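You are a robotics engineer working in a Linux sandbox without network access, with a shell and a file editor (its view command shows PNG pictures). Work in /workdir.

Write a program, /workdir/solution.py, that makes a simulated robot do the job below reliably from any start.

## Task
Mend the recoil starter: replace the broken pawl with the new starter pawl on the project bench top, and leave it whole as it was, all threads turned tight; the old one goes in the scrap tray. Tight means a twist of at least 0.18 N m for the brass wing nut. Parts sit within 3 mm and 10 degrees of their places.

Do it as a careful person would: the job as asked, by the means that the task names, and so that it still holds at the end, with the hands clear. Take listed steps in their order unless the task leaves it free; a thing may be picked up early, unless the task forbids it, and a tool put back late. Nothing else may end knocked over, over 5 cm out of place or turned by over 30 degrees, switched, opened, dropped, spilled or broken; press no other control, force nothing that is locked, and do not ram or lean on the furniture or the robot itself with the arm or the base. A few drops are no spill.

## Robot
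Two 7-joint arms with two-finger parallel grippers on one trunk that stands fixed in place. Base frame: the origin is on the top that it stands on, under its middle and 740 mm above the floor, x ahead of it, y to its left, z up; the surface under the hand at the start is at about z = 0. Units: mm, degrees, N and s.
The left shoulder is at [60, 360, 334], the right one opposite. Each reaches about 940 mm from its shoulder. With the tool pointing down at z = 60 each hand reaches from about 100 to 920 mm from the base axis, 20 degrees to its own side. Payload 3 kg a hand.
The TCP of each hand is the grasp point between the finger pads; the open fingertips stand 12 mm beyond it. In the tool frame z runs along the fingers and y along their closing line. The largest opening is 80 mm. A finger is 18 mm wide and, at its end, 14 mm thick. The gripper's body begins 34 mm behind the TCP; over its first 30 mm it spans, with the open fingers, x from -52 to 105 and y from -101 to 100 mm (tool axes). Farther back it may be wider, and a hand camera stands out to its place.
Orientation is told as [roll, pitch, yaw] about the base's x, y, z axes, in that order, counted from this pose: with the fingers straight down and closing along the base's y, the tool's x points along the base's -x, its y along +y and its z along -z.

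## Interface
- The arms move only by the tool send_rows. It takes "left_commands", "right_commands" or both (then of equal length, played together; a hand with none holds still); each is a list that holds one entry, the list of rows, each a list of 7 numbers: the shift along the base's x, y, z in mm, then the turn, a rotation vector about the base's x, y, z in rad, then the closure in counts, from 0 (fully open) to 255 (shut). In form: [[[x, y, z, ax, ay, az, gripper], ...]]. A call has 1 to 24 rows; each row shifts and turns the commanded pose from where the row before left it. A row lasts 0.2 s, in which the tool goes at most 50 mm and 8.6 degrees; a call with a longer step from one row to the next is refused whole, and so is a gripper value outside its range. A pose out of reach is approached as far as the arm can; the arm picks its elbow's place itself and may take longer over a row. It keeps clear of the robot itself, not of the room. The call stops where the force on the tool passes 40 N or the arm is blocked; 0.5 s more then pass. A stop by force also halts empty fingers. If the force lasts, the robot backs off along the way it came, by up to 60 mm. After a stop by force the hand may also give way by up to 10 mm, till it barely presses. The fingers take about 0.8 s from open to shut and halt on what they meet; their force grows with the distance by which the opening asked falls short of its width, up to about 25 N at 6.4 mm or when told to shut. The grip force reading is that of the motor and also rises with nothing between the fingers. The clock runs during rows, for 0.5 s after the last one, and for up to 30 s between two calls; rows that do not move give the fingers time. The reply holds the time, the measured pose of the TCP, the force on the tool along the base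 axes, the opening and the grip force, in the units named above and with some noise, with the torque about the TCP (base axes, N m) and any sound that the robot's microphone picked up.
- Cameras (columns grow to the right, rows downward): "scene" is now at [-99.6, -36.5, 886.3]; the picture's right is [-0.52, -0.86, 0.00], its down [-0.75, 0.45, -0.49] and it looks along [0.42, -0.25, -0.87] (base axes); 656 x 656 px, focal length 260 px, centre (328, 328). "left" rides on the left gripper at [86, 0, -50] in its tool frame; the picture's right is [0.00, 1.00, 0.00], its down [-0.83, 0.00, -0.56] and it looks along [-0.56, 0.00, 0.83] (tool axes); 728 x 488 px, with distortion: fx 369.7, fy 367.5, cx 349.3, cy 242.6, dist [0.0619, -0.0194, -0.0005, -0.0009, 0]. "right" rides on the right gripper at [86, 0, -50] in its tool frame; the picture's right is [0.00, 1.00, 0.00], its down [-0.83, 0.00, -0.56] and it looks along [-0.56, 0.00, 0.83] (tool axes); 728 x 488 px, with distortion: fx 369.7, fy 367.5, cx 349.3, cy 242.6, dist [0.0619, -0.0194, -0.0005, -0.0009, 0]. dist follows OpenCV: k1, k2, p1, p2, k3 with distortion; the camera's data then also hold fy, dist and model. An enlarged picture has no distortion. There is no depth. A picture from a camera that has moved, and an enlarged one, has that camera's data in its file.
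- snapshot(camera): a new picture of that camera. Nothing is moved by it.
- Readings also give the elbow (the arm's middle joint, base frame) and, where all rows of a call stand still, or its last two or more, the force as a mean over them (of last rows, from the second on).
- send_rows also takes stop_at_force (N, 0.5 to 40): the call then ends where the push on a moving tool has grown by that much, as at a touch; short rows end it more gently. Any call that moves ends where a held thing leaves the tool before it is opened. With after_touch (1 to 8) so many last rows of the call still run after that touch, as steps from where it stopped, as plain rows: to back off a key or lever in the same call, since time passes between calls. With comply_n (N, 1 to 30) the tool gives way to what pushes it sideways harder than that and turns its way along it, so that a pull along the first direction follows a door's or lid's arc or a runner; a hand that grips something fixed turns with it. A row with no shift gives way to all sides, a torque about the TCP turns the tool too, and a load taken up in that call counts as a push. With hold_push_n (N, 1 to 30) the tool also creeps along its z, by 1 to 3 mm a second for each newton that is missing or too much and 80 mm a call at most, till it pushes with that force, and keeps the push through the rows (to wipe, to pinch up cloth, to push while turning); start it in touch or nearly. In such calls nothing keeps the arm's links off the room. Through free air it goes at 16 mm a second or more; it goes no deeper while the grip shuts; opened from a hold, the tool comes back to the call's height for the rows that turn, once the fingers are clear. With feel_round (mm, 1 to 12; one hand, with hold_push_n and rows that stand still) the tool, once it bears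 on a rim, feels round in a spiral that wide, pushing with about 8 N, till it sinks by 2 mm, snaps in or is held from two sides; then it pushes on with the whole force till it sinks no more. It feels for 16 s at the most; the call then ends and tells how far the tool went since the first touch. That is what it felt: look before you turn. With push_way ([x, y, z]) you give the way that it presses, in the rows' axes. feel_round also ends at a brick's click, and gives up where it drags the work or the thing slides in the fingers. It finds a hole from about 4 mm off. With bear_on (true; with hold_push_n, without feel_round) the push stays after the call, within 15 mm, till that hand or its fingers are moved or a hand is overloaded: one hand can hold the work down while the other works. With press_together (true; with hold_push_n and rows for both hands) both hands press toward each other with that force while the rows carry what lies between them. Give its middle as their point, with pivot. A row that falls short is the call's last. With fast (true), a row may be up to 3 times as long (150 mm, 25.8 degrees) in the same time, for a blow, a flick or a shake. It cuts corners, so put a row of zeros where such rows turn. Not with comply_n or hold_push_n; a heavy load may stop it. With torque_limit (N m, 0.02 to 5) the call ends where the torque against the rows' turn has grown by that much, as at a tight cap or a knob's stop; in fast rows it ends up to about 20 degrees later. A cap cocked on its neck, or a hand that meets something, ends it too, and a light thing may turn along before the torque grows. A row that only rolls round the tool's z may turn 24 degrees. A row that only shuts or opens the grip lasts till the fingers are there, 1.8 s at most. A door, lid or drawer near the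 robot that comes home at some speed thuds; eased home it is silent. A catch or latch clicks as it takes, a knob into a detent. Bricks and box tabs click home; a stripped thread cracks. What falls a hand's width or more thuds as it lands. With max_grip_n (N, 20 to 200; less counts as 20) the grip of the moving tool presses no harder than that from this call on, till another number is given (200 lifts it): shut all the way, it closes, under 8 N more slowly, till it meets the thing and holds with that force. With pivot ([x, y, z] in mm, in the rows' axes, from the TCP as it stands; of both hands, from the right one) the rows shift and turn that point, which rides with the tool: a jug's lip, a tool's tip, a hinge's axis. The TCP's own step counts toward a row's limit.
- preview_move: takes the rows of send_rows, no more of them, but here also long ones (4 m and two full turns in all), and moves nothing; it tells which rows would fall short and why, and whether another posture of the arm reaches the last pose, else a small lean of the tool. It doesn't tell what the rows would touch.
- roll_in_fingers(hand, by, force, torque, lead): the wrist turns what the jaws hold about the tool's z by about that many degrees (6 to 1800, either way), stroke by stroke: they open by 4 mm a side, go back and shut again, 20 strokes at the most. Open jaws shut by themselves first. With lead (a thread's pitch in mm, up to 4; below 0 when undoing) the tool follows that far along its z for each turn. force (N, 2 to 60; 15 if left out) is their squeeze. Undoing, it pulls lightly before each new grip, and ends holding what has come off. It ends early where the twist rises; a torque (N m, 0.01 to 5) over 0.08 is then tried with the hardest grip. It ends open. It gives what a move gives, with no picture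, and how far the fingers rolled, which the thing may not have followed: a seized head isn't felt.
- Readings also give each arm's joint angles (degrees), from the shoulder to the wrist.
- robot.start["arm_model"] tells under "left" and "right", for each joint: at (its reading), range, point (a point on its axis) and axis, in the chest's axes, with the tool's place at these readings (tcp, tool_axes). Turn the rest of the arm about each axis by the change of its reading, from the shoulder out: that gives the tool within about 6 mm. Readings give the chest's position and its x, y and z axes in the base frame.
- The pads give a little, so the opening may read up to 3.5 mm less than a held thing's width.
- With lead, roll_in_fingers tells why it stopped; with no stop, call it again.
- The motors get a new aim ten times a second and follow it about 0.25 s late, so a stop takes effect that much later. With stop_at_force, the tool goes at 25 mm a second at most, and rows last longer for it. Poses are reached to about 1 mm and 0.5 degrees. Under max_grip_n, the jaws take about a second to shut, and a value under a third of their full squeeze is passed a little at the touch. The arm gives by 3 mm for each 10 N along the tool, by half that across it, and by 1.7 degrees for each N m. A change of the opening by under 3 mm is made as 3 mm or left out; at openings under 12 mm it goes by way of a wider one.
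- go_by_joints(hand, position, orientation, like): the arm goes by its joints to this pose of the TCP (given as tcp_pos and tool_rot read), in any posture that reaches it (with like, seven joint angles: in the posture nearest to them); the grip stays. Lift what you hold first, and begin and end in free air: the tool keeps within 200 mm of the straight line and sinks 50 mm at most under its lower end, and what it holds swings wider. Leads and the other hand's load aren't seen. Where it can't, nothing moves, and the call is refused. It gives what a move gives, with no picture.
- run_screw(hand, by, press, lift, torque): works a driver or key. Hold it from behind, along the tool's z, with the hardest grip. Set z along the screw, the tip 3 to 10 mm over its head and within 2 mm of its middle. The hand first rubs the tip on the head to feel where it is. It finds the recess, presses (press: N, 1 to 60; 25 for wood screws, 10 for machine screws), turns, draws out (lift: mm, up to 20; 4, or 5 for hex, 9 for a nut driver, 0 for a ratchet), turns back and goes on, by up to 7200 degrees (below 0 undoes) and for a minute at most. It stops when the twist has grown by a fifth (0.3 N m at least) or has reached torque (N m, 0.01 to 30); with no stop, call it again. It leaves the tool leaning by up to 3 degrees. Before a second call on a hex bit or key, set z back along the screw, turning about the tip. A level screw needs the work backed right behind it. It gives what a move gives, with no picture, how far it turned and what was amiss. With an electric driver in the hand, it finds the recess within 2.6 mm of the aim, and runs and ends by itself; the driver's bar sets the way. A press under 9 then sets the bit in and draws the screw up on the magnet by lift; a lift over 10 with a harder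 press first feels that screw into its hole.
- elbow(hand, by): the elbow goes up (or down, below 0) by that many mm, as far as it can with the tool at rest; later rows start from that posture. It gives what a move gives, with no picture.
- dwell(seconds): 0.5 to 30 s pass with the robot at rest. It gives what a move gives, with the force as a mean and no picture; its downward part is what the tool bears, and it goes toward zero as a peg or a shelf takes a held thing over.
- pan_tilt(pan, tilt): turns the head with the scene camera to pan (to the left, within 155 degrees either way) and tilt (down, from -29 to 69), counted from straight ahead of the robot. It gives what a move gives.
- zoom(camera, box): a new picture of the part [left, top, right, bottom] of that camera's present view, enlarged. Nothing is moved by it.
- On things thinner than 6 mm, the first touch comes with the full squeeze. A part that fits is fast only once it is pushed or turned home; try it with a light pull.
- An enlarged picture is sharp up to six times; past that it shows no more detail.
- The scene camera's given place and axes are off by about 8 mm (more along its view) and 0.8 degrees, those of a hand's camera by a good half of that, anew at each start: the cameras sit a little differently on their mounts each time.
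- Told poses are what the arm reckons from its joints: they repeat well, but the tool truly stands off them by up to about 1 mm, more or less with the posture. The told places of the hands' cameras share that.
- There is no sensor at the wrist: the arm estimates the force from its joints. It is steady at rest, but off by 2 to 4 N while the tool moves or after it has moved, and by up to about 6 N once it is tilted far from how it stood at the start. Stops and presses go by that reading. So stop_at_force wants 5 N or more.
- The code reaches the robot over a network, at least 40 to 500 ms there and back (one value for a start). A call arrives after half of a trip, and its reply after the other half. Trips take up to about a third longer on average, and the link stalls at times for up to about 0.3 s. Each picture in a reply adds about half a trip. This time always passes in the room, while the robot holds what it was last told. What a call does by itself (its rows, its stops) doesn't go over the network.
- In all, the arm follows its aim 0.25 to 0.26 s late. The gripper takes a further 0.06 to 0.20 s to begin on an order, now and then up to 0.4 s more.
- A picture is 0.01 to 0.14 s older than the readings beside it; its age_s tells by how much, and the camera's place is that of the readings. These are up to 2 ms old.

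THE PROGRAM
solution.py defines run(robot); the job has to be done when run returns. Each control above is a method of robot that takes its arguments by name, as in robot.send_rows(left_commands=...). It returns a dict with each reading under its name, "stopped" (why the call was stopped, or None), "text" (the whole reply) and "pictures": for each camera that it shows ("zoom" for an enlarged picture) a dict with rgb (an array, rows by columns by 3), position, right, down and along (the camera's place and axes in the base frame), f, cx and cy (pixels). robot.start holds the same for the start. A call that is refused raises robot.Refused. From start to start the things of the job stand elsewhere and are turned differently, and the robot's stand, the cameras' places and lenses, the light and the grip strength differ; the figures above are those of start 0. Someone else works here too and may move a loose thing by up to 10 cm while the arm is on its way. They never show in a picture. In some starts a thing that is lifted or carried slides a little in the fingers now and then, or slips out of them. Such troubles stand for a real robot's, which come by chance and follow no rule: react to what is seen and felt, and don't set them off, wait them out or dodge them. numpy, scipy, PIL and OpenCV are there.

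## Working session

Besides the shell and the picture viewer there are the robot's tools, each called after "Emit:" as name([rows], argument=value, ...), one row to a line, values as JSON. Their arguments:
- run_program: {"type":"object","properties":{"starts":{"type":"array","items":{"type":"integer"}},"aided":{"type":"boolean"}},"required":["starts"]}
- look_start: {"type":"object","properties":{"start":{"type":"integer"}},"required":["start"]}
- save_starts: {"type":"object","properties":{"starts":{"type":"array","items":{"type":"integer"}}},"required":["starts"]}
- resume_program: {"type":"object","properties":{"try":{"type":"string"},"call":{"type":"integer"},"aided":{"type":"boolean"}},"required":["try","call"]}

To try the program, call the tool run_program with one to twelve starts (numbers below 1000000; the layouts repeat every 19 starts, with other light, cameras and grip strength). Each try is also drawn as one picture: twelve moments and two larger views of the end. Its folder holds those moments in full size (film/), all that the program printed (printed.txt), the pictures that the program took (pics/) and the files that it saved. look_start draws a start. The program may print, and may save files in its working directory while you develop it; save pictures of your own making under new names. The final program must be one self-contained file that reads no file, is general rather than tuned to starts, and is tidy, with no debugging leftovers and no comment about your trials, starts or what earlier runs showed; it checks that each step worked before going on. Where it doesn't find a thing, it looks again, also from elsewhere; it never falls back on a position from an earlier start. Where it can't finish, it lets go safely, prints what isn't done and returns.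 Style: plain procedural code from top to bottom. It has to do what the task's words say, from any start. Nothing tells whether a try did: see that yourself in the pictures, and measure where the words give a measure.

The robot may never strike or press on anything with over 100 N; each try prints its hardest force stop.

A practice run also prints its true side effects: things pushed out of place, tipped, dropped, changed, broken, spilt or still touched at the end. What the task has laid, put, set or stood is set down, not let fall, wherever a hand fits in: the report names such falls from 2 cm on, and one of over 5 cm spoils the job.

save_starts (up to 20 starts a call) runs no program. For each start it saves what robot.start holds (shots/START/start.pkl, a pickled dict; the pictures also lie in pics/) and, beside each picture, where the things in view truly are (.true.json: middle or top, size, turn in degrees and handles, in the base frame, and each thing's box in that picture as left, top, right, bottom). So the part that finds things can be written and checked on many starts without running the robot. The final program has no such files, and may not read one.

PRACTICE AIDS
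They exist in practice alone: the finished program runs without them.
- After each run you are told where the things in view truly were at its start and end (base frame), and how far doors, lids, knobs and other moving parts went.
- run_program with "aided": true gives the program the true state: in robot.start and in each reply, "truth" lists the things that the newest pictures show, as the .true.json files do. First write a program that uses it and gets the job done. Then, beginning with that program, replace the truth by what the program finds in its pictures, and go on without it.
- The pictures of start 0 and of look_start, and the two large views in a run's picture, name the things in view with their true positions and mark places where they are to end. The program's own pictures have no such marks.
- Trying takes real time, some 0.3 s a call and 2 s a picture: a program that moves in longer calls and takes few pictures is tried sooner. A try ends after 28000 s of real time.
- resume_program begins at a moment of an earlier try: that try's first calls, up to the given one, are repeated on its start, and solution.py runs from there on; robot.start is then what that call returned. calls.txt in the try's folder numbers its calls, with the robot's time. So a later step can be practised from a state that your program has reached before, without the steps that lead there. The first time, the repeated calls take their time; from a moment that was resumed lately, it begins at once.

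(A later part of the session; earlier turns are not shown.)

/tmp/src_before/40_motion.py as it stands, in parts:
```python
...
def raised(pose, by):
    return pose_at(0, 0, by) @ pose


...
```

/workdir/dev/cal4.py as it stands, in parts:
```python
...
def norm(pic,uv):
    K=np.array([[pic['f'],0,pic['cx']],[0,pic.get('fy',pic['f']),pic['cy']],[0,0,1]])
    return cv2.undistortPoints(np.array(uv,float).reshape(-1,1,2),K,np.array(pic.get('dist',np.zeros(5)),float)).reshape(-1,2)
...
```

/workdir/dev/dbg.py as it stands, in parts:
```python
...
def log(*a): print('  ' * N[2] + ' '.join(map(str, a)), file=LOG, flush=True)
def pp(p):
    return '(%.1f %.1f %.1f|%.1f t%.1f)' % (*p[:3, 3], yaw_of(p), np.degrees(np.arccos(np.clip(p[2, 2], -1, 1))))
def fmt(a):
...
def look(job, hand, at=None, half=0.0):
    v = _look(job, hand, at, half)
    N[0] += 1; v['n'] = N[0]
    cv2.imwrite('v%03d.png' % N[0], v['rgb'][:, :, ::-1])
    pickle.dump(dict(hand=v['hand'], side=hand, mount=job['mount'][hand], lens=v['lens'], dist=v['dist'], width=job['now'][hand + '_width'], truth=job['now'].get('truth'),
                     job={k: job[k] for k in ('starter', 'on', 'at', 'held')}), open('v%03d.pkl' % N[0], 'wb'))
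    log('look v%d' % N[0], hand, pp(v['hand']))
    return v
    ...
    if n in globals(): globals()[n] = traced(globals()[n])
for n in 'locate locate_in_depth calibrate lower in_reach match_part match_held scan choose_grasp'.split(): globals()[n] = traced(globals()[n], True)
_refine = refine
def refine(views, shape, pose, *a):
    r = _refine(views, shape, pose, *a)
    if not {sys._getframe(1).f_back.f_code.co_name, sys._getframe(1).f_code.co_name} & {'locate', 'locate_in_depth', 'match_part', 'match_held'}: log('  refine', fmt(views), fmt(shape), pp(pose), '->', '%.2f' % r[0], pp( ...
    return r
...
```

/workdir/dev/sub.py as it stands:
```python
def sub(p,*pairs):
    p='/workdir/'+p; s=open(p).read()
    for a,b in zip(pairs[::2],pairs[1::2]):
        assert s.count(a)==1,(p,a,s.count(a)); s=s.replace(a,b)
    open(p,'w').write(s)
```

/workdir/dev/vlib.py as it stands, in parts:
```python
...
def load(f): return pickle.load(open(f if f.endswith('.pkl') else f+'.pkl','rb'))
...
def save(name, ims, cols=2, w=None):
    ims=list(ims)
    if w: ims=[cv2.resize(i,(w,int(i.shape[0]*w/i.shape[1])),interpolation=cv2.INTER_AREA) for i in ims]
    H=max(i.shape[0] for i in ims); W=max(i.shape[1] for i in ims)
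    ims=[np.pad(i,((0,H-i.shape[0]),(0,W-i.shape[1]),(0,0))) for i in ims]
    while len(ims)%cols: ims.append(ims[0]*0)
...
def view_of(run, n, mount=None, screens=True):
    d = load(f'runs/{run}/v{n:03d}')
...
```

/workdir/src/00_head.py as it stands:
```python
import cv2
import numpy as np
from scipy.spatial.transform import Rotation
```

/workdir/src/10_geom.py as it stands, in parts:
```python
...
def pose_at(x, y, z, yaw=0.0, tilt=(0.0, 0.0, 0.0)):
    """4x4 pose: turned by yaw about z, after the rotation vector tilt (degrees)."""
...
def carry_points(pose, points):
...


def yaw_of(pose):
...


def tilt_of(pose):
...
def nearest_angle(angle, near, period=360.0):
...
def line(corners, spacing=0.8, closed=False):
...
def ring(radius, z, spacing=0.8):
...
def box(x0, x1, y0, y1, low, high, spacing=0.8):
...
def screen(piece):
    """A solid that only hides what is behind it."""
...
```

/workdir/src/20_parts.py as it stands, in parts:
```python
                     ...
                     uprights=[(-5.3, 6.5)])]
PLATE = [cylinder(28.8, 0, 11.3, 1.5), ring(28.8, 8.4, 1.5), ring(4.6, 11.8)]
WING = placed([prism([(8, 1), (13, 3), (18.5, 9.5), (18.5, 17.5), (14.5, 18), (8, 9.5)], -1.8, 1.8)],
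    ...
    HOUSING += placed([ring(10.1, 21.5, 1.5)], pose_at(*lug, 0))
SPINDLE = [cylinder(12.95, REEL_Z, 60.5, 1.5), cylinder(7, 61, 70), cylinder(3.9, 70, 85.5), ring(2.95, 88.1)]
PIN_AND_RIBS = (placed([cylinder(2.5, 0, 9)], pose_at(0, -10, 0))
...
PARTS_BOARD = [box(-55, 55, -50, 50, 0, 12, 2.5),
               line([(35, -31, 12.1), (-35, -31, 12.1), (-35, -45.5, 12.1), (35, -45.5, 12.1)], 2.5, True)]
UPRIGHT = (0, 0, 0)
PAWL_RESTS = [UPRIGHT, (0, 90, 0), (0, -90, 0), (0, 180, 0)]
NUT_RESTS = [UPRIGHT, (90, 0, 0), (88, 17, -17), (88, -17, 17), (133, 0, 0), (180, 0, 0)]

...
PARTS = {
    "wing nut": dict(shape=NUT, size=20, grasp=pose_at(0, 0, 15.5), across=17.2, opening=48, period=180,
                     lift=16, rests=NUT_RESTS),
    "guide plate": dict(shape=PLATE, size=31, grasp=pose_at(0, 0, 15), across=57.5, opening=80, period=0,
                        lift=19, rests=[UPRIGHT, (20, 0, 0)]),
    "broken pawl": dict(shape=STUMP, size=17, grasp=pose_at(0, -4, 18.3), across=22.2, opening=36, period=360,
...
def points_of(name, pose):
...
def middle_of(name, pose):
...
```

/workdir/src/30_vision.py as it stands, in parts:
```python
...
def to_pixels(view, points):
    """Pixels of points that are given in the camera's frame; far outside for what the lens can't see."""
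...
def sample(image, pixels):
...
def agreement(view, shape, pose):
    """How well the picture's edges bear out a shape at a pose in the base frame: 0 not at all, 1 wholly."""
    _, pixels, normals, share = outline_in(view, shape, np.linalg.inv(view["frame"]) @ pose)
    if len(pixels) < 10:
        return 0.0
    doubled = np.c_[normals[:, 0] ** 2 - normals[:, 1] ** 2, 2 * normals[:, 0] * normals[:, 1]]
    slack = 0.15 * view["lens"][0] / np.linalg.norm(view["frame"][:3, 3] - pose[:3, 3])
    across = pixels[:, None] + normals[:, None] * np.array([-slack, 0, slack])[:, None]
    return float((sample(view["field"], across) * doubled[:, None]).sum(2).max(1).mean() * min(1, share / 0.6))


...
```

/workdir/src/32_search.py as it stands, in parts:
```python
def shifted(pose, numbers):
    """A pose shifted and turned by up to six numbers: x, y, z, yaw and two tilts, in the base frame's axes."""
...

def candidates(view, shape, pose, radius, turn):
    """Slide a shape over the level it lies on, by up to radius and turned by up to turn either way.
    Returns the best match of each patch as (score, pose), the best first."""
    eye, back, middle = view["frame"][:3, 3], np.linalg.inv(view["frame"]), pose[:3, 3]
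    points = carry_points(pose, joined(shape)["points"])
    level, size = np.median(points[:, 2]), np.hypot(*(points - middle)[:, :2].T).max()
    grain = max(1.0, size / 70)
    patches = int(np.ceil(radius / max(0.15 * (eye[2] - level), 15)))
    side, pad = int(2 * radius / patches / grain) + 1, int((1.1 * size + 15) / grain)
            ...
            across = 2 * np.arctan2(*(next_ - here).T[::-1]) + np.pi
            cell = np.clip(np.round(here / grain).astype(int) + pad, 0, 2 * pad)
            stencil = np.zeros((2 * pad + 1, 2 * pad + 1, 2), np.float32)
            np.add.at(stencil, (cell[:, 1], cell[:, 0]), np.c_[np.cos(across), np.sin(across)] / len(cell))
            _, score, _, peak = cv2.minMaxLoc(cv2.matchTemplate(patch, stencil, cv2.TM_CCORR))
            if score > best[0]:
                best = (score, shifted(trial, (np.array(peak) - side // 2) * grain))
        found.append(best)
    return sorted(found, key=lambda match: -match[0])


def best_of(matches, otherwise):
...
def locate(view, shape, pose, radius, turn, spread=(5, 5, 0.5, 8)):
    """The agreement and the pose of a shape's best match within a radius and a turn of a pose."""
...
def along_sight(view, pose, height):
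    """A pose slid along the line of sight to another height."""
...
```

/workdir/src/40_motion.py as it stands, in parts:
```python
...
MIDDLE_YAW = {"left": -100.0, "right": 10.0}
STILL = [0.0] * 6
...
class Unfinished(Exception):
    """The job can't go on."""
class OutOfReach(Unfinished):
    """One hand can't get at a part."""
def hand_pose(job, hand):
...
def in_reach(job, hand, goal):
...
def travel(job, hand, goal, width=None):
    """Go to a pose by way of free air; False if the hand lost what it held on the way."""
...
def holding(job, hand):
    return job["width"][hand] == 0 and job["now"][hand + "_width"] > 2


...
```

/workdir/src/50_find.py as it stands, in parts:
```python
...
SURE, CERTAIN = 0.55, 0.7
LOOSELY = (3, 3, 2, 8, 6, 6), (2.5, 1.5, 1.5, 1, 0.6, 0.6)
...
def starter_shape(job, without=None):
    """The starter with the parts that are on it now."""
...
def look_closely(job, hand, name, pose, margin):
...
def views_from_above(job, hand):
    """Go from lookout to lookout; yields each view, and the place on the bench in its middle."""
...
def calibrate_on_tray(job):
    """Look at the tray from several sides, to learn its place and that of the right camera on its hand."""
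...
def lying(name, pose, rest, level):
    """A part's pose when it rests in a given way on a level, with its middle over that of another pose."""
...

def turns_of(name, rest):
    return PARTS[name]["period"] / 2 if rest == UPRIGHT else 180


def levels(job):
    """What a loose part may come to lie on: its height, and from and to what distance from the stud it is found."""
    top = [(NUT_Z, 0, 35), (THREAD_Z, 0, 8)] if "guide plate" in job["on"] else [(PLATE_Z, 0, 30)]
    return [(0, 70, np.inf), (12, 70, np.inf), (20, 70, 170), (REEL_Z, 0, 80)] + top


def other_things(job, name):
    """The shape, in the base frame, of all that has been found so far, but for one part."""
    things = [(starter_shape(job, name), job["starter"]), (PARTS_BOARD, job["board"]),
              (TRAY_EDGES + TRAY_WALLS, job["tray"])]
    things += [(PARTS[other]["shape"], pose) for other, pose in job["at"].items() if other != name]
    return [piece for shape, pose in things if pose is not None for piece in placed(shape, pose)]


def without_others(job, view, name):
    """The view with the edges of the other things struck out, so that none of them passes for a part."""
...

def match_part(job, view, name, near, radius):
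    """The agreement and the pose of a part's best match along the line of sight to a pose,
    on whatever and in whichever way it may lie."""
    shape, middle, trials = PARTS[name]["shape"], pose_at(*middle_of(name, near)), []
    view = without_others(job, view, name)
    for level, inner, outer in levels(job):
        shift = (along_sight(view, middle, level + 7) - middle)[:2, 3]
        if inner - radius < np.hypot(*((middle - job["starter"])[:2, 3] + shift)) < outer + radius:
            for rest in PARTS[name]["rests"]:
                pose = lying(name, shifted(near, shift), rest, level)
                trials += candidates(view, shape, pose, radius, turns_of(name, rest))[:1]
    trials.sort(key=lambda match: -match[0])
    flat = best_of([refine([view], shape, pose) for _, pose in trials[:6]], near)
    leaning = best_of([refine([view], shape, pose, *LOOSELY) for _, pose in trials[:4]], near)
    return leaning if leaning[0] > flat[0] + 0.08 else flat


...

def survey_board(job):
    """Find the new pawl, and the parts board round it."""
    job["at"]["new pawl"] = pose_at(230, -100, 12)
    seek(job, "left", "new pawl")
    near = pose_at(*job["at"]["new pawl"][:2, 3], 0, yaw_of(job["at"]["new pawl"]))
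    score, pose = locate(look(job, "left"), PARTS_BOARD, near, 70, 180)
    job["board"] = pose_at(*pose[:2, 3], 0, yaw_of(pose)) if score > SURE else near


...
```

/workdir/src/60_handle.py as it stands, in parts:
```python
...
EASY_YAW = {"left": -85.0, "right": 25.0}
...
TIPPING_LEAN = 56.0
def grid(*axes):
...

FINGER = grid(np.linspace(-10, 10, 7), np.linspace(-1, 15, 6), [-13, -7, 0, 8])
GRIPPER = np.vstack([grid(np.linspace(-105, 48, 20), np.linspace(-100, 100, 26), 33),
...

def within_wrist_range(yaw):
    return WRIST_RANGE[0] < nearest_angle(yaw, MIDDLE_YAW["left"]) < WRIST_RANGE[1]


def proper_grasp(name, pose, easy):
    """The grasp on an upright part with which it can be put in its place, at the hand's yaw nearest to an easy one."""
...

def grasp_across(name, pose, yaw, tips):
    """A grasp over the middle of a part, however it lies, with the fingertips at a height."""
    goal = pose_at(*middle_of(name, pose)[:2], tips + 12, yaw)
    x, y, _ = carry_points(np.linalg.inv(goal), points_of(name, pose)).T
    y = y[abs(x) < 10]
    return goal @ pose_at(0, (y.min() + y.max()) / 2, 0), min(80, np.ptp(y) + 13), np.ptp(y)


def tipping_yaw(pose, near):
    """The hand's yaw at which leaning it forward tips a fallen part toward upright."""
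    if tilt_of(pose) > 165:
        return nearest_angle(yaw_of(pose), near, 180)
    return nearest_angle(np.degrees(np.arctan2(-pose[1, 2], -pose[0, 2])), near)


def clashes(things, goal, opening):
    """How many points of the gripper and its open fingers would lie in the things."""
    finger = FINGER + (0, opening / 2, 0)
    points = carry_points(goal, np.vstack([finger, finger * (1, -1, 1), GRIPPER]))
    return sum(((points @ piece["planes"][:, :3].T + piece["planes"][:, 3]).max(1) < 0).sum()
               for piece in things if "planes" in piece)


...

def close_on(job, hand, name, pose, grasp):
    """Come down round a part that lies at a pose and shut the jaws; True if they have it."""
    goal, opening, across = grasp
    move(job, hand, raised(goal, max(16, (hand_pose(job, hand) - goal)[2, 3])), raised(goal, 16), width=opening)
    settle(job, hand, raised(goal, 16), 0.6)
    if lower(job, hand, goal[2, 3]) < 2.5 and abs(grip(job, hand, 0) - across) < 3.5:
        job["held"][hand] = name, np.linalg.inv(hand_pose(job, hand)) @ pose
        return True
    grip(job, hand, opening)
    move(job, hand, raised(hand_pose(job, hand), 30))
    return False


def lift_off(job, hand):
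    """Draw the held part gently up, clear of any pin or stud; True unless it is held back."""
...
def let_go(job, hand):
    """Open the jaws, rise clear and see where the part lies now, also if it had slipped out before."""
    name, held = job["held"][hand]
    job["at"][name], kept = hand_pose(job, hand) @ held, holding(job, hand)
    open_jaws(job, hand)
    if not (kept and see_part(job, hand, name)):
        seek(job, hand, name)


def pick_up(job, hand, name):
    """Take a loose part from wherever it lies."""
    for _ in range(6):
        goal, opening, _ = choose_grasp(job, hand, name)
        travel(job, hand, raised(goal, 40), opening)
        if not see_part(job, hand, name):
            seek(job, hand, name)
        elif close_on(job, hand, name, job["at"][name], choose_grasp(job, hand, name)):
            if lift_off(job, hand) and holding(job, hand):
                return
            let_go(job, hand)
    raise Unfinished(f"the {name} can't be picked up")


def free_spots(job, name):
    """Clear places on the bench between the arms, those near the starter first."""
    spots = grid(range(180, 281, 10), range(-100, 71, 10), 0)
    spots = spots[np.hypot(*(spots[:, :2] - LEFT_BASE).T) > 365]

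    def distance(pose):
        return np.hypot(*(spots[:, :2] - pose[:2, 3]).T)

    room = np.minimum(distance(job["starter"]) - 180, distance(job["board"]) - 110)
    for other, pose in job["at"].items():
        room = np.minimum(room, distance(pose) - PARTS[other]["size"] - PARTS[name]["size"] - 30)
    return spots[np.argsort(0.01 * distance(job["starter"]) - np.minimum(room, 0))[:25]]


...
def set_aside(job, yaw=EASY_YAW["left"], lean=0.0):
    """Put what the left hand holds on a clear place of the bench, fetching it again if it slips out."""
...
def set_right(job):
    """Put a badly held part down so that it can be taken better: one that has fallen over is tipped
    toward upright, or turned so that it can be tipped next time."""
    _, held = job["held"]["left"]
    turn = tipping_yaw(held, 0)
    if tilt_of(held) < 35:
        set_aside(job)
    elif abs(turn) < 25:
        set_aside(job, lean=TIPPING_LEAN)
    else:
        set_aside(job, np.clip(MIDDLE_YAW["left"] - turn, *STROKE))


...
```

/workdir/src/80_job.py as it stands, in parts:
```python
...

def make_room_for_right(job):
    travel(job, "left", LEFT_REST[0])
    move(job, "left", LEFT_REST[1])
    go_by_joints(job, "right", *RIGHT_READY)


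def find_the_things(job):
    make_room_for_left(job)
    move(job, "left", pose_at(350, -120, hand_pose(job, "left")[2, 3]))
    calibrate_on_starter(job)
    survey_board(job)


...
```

View /tmp/m.png

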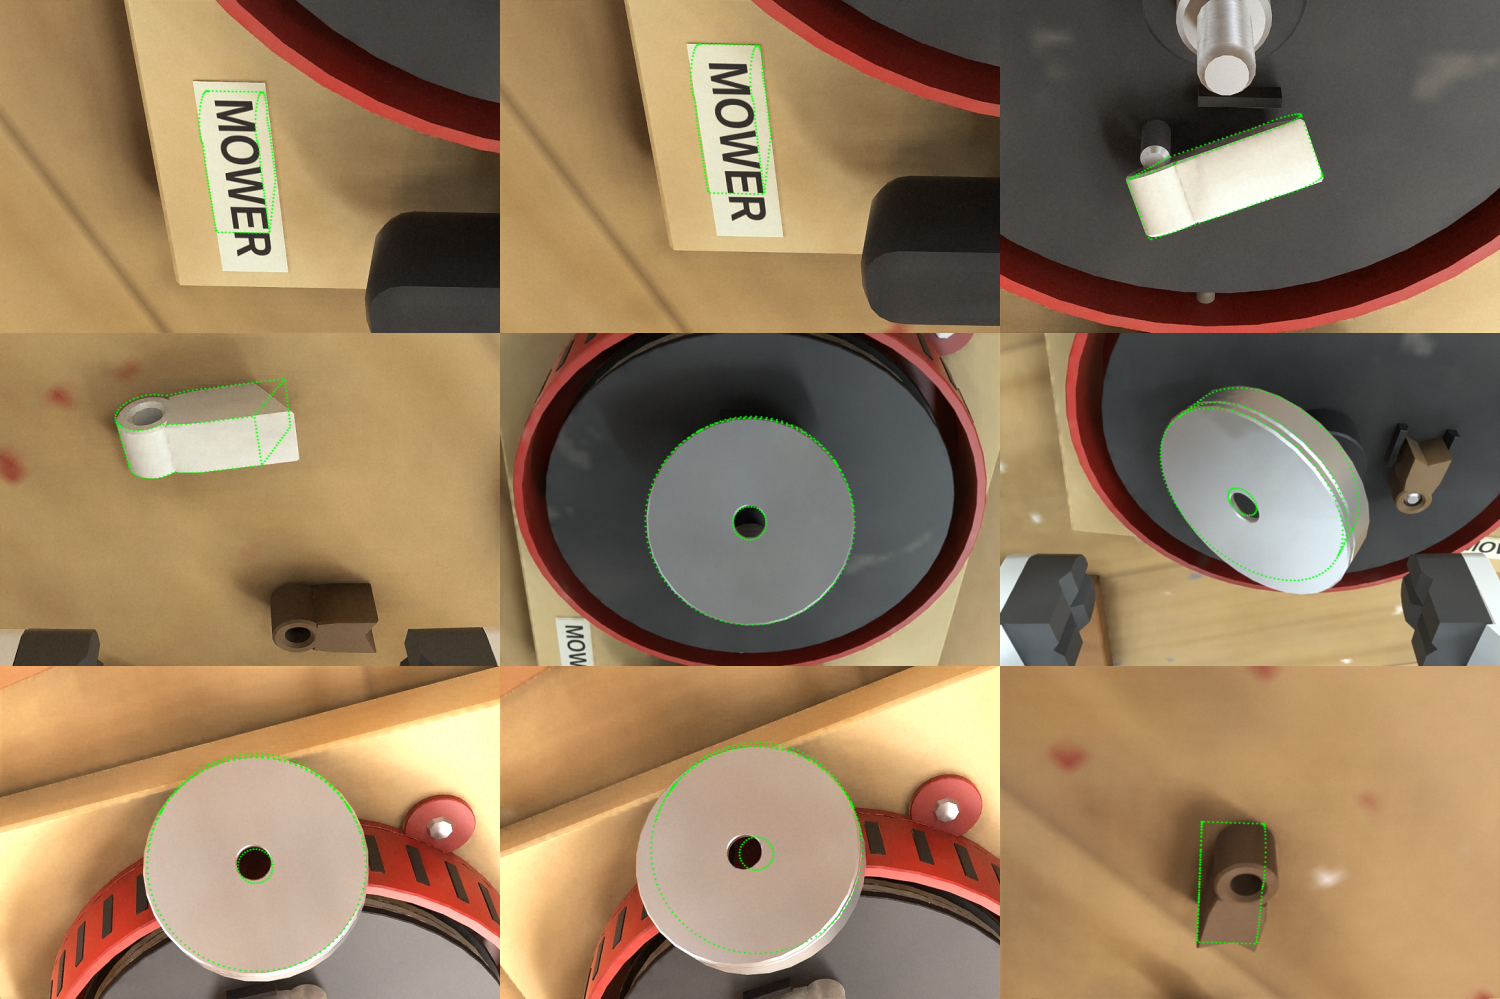

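```bash
cd /workdir && cat > dev/q11.py <<'E'
exec(open('/workdir/dev/vlib.py').read())
ims=[]
for run,n in ('024_start3',2),('024_start12',4),('024_start33',5),('026_start17',3):
    j=load(f'runs/{run}/v009'); m=j['mount']; st=j['job']['starter']; v=view_of(run,n,m)
    k=0.55; xs,ys=np.meshgrid(np.arange(-110,165,k),-np.arange(-100,100,k))
    px=to_pixels(v,carry_points(np.linalg.inv(v['frame'])@st,np.c_[xs.ravel(),ys.ravel(),np.full(xs.size,20)])).reshape(*xs.shape,2)
    im=sample(v['rgb'],px)
    for q in range(-100,161,10):
        c=int((q+110)/k); cv2.line(im,(c,364),(c,352 if q%50 else 340),(0,0,255))
    for q in range(-90,91,10):
        c=int((100-q)/k); cv2.line(im,(500,c),(488 if q%50 else 476,c),(0,0,255))
    ims.append(im)
ims+= [cv2.resize(view_of('026_start4',n)['rgb'],(500,335)) for n in (133,136)]
save('/tmp/m.png',ims,3)
E
python3 dev/q11.py
```

```text
(no output)
```

View /tmp/m.png

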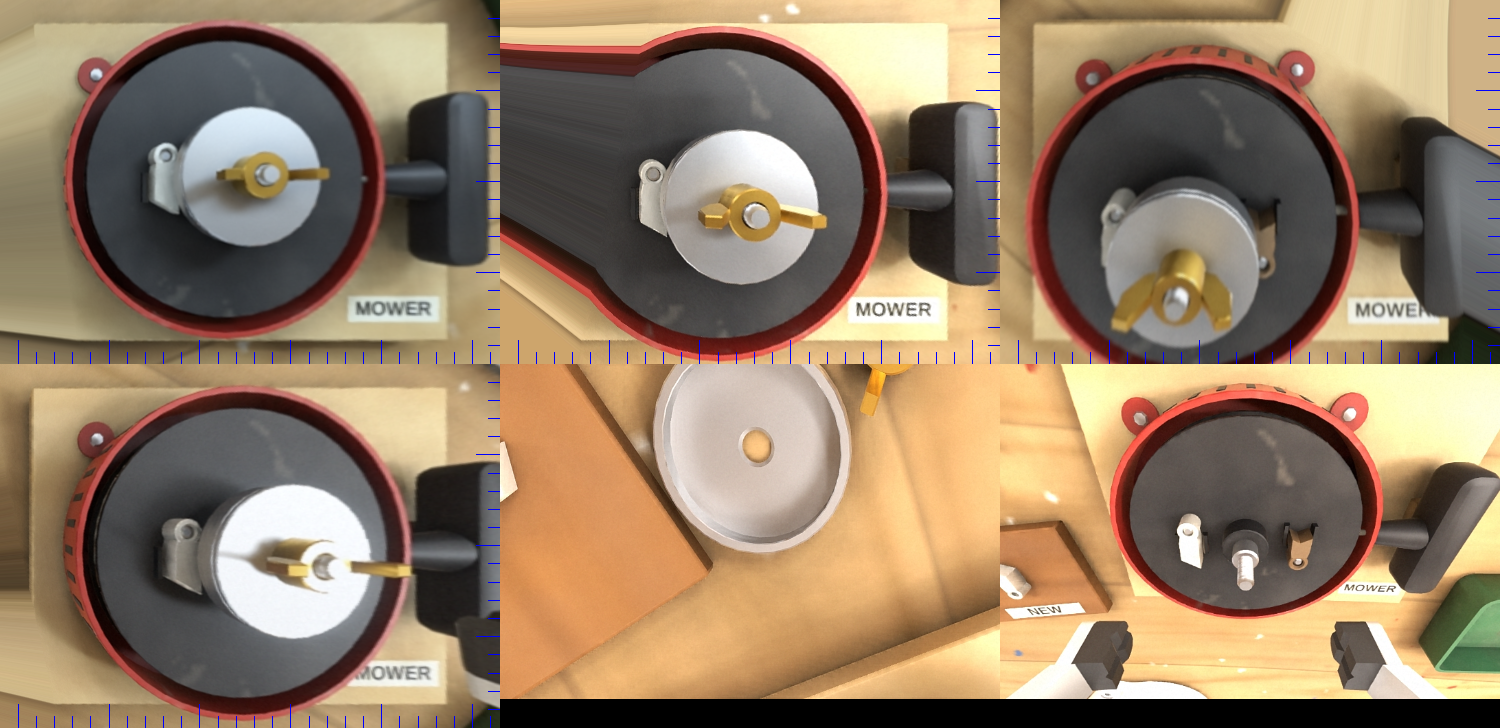

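```bash
cd /workdir && cp -r src /tmp/src_026 && python3 - <<'E'
exec(open('dev/sub.py').read())
import re
sub('src/30_vision.py',
'''    """How well the picture's edges bear out a shape at a pose in the base frame: 0 not at all, 1 wholly."""
''', '''    """How well the picture's edges bear out a shape at a pose in the base frame: 0 not at all, 1 wholly.
    Edges of every direction have to be there, so that a mere pair of lines passes for nothing."""
''',
'''    return float((sample(view["field"], across) * doubled[:, None]).sum(2).max(1).mean() * min(1, share / 0.6))
''', '''    support = (sample(view["field"], across) * doubled[:, None]).sum(2).max(1)
    by_direction = 1 + doubled @ ring(1, 0)["points"][:, :2].T
    weakest = (support @ by_direction / by_direction.sum(0)).min()
    return float(min(support.mean(), weakest + 0.08) * min(1, share / 0.6))
''')
sub('src/20_parts.py',
'ring(4.6, 11.8)]', 'ring(4.6, 11.8), ring(25.7, -0.2, 1.5)]',
'''SPINDLE = [''', '''LABEL = [line([(81.4, -77.1, 20), (131, -77.1, 20), (131, -62.8, 20), (81.4, -62.8, 20)], 2.5, True)]
SPINDLE = [''',
'''NUT_RESTS = ''', '''PLATE_RESTS = [UPRIGHT] + [(tilt, 0, 0) for tilt in (20, 40, 60, 90, 130, 155, 180)]
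NUT_RESTS = ''',
'rests=[UPRIGHT, (20, 0, 0)])', 'rests=PLATE_RESTS)')
sub('src/40_motion.py',
'''    return job["width"][hand] == 0 and job["now"][hand + "_width"] > 2
''', '''    """Whether the jaws are shut on a part: the stud, which they may meet when one slips out, is thinner than any."""
    return job["width"][hand] == 0 and job["now"][hand + "_width"] > 8.5
''')
s=open('src/50_find.py').read()
a=s.index('def turns_of'); b=s.index('def levels')
s=s[:a]+'''def turns_of(name, rest):
    return PARTS[name]["period"] / 2 if rest in (UPRIGHT, (180, 0, 0)) else 180


'''+s[b:]
a=s.index('def match_part'); b=s.index('def survey_board')
s=s[:a]+'''def ranked(matches):
    return sorted(matches, key=lambda match: -match[0])


def match_part(job, view, name, near, radius):
    """A part's best matches along the line of sight to a pose, on whatever and in whichever way it may lie."""
    shape, middle, trials = PARTS[name]["shape"], pose_at(*middle_of(name, near)), []
    for level, inner, outer in levels(job):
        for rest in PARTS[name]["rests"]:
            pose = lying(name, near, rest, level)
            pose = shifted(pose, (along_sight(view, middle, middle_of(name, pose)[2]) - middle)[:2, 3])
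            if inner - radius < np.hypot(*(middle_of(name, pose) - job["starter"][:3, 3])[:2]) < outer + radius:
                trials += candidates(view, shape, pose, radius, turns_of(name, rest))[:1]
    trials = [pose for _, pose in ranked(trials)]
    leaning = [refine([view], shape, pose, *LOOSELY) for pose in trials[:5]]
    return ranked([refine([view], shape, pose) for pose in trials[:10]]
                  + [(score - 0.06, pose) for score, pose in leaning] + [(0.0, near)])


def see_part(job, hand, name, least=SURE):
    """Look closely for a part where and as it is thought to lie, and note its pose; True if it is there."""
    part, near = PARTS[name], job["at"][name]
    score, pose = locate(look_closely(job, hand, name, near, 12), part["shape"], near, 12, min(30, part["period"] / 2))
    if score > least:
        job["at"][name] = pose
    return score > least


def hints_in(job, view, name, near, guess):
    """Yields places in a wide view where a part may lie: upright ones, a guess, then those of a fallen part."""
    shape, view = PARTS[name]["shape"], without_others(job, view, name)
    areas = [(near, 6, 170), (shifted(near, (job["starter"] - near)[:2, 3]), 55, 70)]
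    for rests in PARTS[name]["rests"][:1], PARTS[name]["rests"][1:]:
        hints = [hint for rest in rests for middle, level, radius in areas
                 for hint in candidates(view, shape, lying(name, middle, rest, level), radius, turns_of(name, rest))]
        hints = ranked(refine([view], shape, pose, *LOOSELY) for _, pose in ranked(hints)[:12 + 3 * len(rests)])
        yield from (pose for score, pose in hints[:3 * len(rests)] if score > 0.3)
        yield guess


def scan(job, hand, name, hints):
    """Enlarge one hinted place after another; returns the close view with the best match, and its matches."""
    best, seen, eye = (None, [(-1.0, None)]), [], {"frame": hand_pose(job, hand) @ job["mount"][hand]}
    for hint in hints:
        place = along_sight(eye, pose_at(*middle_of(name, hint)), 0)[:2, 3]
        if len(seen) < 9 and all(np.hypot(*(place - other)) > 10 for other in seen):
            seen.append(place)
            view = without_others(job, look_closely(job, hand, name, hint, 22), name)
            best = max(best, (view, match_part(job, view, name, hint, 14)), key=lambda sighting: sighting[1][0][0])
            if best[1][0][0] > CERTAIN:
                break
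    return best


def match_both(name, sightings):
    """A part's best match in two close views from different sides, given its matches in each."""
    shape, views, trials = PARTS[name]["shape"], [view for view, _ in sightings], []
    for (view, matches), other in zip(sightings, views[::-1]):
        for _, pose in matches[:3]:
            slid = [along_sight(view, pose, pose[2, 3] + rise) for rise in np.arange(-21, 22, 1.5)]
            trials.append(max(slid, key=lambda trial: agreement(other, shape, trial)))
    return best_of([refine(views, shape, trial, *LOOSELY) for trial in trials], None)


def views_round(job, hand, near):
    """Yields views from above with the place in their middle: from several sides of a pose, then farther afield."""
    for turn in 35, -85, 80:
        goal = pose_at(*near[:2, 3], 190, MIDDLE_YAW[hand] + turn) @ pose_at(-20, 0, 0)
        if in_reach(job, hand, goal):
            travel(job, hand, goal, 80)
            yield look(job, hand), near
    yield from views_from_above(job, hand)


def seek(job, hand, name):
    """Look for a loose part and note its pose. Unless it plainly stands upright, two views have to agree on it."""
    guess = job["at"][name]
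    sightings, best = [], (0.0, guess)
    for view, near in views_round(job, hand, guess):
        hints = chain([best[1]] if best[0] > SURE else [], hints_in(job, view, name, near, guess))
        sighting = scan(job, hand, name, hints)
        score, pose = sighting[1][0]
        joint = best_of([match_both(name, [earlier, sighting]) for earlier in sightings], pose)
        sightings.append(sighting)
        if (score > 0.78 and tilt_of(pose) < 3) or joint[0] > 0.62:
            job["at"][name] = joint[1] if joint[0] > 0.62 else pose
            return
        best = best_of([best, (score, pose)], guess)
    if best[0] < SURE:
        raise Unfinished(f"the {name} can't be found")
    job["at"][name] = best[1]


'''+s[b:]
s=s.replace('(starter_shape(job, name), job["starter"]), (PARTS_BOARD','(starter_shape(job, name) + LABEL, job["starter"]), (PARTS_BOARD')
open('src/50_find.py','w').write(s)
sub('src/00_head.py','import cv2\n','from itertools import chain\n\nimport cv2\n')
sub('src/50_find.py','''def ranked(matches):
    return sorted(matches, key=lambda match: -match[0])


''','', '''def best_dummy''' if False else 'def survey_board','def survey_board')
sub('src/32_search.py','''def candidates(''','''def ranked(matches):
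    return sorted(matches, key=lambda match: -match[0])


def candidates(''',
'    return sorted(found, key=lambda match: -match[0])\n','    return ranked(found)\n',
'''    trials.sort(key=lambda match: -match[0])
    return best_of([refine([view], shape, trial, (5, 5, 3, 5)) for _, trial in trials[:4]], pose)''',
'''    return best_of([refine([view], shape, trial, (5, 5, 3, 5)) for _, trial in ranked(trials)[:4]], pose)''')

s=open('src/60_handle.py').read()
a=s.index('FINGER = '); b=s.index('def within_wrist_range')
s=s[:a]+'''FINGER = np.vstack([grid(np.linspace(-10, 10, 7), np.linspace(-1, 15, 6), [-13, -7, 0]),
                    grid(np.linspace(-12, 12, 7), np.linspace(0, 32, 9), [10, 22])])
GRIPPER = np.vstack([grid(np.linspace(-34, 34, 11), np.linspace(-102, 102, 31), 33),
                     grid(np.linspace(-106, 48, 24), np.linspace(-45, 45, 14), 33),
                     grid(48, np.linspace(-100, 100, 26), np.linspace(40, 110, 9)),
                     grid(55, np.linspace(-50, 50, 13), np.linspace(120, 240, 15))])
BENCH = [screen(box(-2000, 2000, -2000, 2000, -100, 0, 1000))]


'''+s[b:]
a=s.index('def grasp_across'); b=s.index('def tipping_yaw')
s=s[:a]+'''def grasp_across(name, pose, yaw, aside, depth):
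    """A grasp on a part however it lies, some mm beside its middle and with the fingertips a depth below where
    they touch it. Also returns by how much the two touches miss being opposite each other."""
    goal = pose_at(*middle_of(name, pose), yaw) @ pose_at(aside, 0, 0)
    points = carry_points(np.linalg.inv(goal), points_of(name, pose))
    points = points[abs(points[:, 0]) < 8]
    y = points[:, 1]
    one, other = points[y > y.max() - 1].mean(0), points[y < y.min() + 1].mean(0)
    goal = goal @ pose_at(0, (y.min() + y.max()) / 2, min(one[2], other[2]) + 12 - depth)
    return (goal, min(80, np.ptp(y) + 11), np.ptp(y)), np.hypot(*(one - other)[::2])


'''+s[b:]
a=s.index('def clashes'); b=s.index('def close_on')
s=s[:a]+'''def clashes(things, goal, opening, margin=0.0):
    """How many points of the gripper and its open fingers, widened by a margin, would lie in the things."""
    finger = FINGER * (1 + margin / 10, 1 + margin / 15, 1) + (0, opening / 2, 0)
    points = carry_points(goal, np.vstack([finger, finger * (1, -1, 1), GRIPPER]))
    return sum(((points @ piece["planes"][:, :3].T + piece["planes"][:, 3]).max(1) < 0).sum()
               for piece in things if "planes" in piece)


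def choose_grasp(job, hand, name, failed):
    """The best grasp on a loose part that has room, is in reach and is unlike those that failed:
    the proper one, or that for tipping it upright, or else a narrow and firm one."""
    pose, things = job["at"][name], other_things(job, name) + BENCH

    def cost(grasp, drawback):
        goal, opening, across = grasp
        strain = max(0, abs(nearest_angle(yaw_of(goal) - MIDDLE_YAW[hand], 0)) - 100)
        repeats = sum(np.linalg.norm((goal - other)[:3, 3]) < 5 and (goal[:2, 0] @ other[:2, 0]) > 0.9
                      for other in failed)
        hits, grazes = clashes(things, goal, opening), clashes(things, goal, opening, 3)
        return drawback + 100 * (hits > 0) + hits + min(grazes, 15) + strain + 40 * repeats + 100 * (across < 10)

    proper = []
    if tilt_of(pose) < 10:
        goal, opening, across = proper_grasp(name, pose, EASY_YAW[hand])
        proper = [(goal @ pose_at(0, 0, 0, turn), opening, across) for turn in (0, 180)]
        if cost(proper[0], 0) < 30 and in_reach(job, hand, goal):
            return proper[0]
    options = [(cost(grasp, -70), grasp) for grasp in proper]
    tipping = tipping_yaw(pose, EASY_YAW[hand])
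    for yaw in tipping, *np.arange(-150, 151, 10) + MIDDLE_YAW[hand]:
        bonus = 50 * (yaw == tipping and hand == "left" and tilt_of(pose) > 35 and within_wrist_range(yaw))
        trials = [(grasp_across(name, pose, yaw, aside, depth), abs(aside) - 2 * depth - bonus)
                  for aside in (0, -6, 6) for depth in (7, 5.5, 4, 2.5)]
        options.append(min(((cost(grasp, drawback + 2 * miss + grasp[2] / 2), grasp)
                            for (grasp, miss), drawback in trials), key=lambda option: option[0]))
    for _, grasp in sorted(options, key=lambda option: option[0]):
        if in_reach(job, hand, grasp[0]):
            return grasp
    raise OutOfReach(f"the {name} is out of the {hand} hand's reach")


'''+s[b:]
a=s.index('def pick_up'); b=s.index('def free_spots')
s=s[:a]+'''def pick_up(job, hand, name):
    """Take a loose part from wherever it lies."""
    failed = []
    for _ in range(12):
        goal, opening, _ = choose_grasp(job, hand, name, failed)
        travel(job, hand, raised(goal, 40), opening)
        if not see_part(job, hand, name):
            seek(job, hand, name)
            failed.append(goal)
            continue
        grasp = choose_grasp(job, hand, name, failed)
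        if np.linalg.norm((grasp[0] - goal)[:3, 3]) > 15 or grasp[0][:2, 0] @ goal[:2, 0] < 0.8:
            travel(job, hand, raised(grasp[0], 40), grasp[1])
        failed.append(grasp[0])
        if not close_on(job, hand, name, job["at"][name], grasp):
            seek(job, hand, name)
        elif lift_off(job, hand) and holding(job, hand):
            return
        else:
            let_go(job, hand)
    raise Unfinished(f"the {name} can't be picked up")


'''+s[b:]
open('src/60_handle.py','w').write(s)
sub('src/60_handle.py',
'    if not (kept and see_part(job, hand, name)):\n','    if not (kept and tilt_of(job["at"][name]) < 10 and see_part(job, hand, name, 0.62)):\n',
'        set_aside(job, lean=TIPPING_LEAN)\n','        set_aside(job, lean=min(TIPPING_LEAN, tilt_of(held)))\n')
sub('src/80_job.py',
'''def find_the_things(job):
''','''def find_the_things(job):
    calibrate_on_tray(job)
''',
'''    make_room_for_right(job)
    calibrate_on_tray(job)
''','''    make_room_for_right(job)
''')
E
cat > dev/chaos.py <<'E'
# ---- development: let parts fall on purpose, to practise the recovery
import random, zlib
CH = dict(rng=None, count={}, p=0.55, salt=1, only=None, r=(8, 170), most=1)
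_send2 = send
def send(job, hand, rows, width=None, **o):
    if CH['rng'] is None: CH['rng'] = random.Random(zlib.crc32(job['robot'].start['pictures']['scene']['rgb'].tobytes()) + CH['salt'])
    names = []; f = sys._getframe()
    while f: names.append(f.f_code.co_name); f = f.f_back
    if job['held'][hand] and holding(job, hand) and width in (None, 0) and 'travel' in names and len(rows) > 6:
        name = job['held'][hand][0]
        key = (name, 'put_on' in names, 'scrap_the_broken_pawl' in names)
        r = np.hypot(*(hand_pose(job, hand)[:2, 3] + np.cumsum(np.array(rows)[:, :2], 0) - job['starter'][:2, 3]).T)
        r0 = CH['rng'].uniform(*CH['r'])
        ks = [k for k in range(min(len(rows), 22) - 1) if (r[k] - r0) * (r[k + 1] - r0) <= 0]
        if ks and CH['count'].get(key, 0) < CH['most'] and (not CH['only'] or name in CH['only']):
            CH['count'][key] = CH['count'].get(key, 0) + 1
            if CH['rng'].random() < CH['p']:
                k = ks[0]
                log('CHAOS', key, 'r %.0f' % r0)
                c = 255 * (1 - min(80, job['now'][hand + '_width'] + 9) / 80)
                job['now'] = job['robot'].send_rows(**{hand + '_commands': [[[*map(float, row), 255.0 if i < k else float(c)] for i, row in enumerate(rows[:k + 2])]]})
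                _send2(job, hand, [STILL] * 2, min(80, job['now'][hand + '_width']))
                _send2(job, hand, [STILL], 0)
                return 'the held thing left the tool'
    return _send2(job, hand, rows, width, **o)
E
sed -i "s/match_part match_held scan choose_grasp'/match_held match_both choose_grasp'/; s/{'locate', 'locate_in_depth', 'match_part', 'match_held'}/{'locate', 'locate_in_depth', 'match_part', 'match_held', 'hints_in', 'match_both', 'ranked'}/" dev/dbg.py
cat >> dev/dbg.py <<'E'
_match_part = match_part
def match_part(job, view, name, near, radius):
    r = _match_part(job, view, name, near, radius)
    log('< match_part', fmt(view), name, pp(near), radius, '=', fmt(list(r[0])))
    return r
E
dev/mk.sh dev/dbg.py dev/chaos.py; grep -n "def seek" -A22 src/50_find.py | head -5
```

```text
221:def seek(job, hand, name):
222-    """Look for a loose part and note its pose. Unless it plainly stands upright, two views have to agree on it."""
223-    guess = job["at"][name]
224-    sightings, best = [], (0.0, guess)
225-    for view, near in views_round(job, hand, guess):
```

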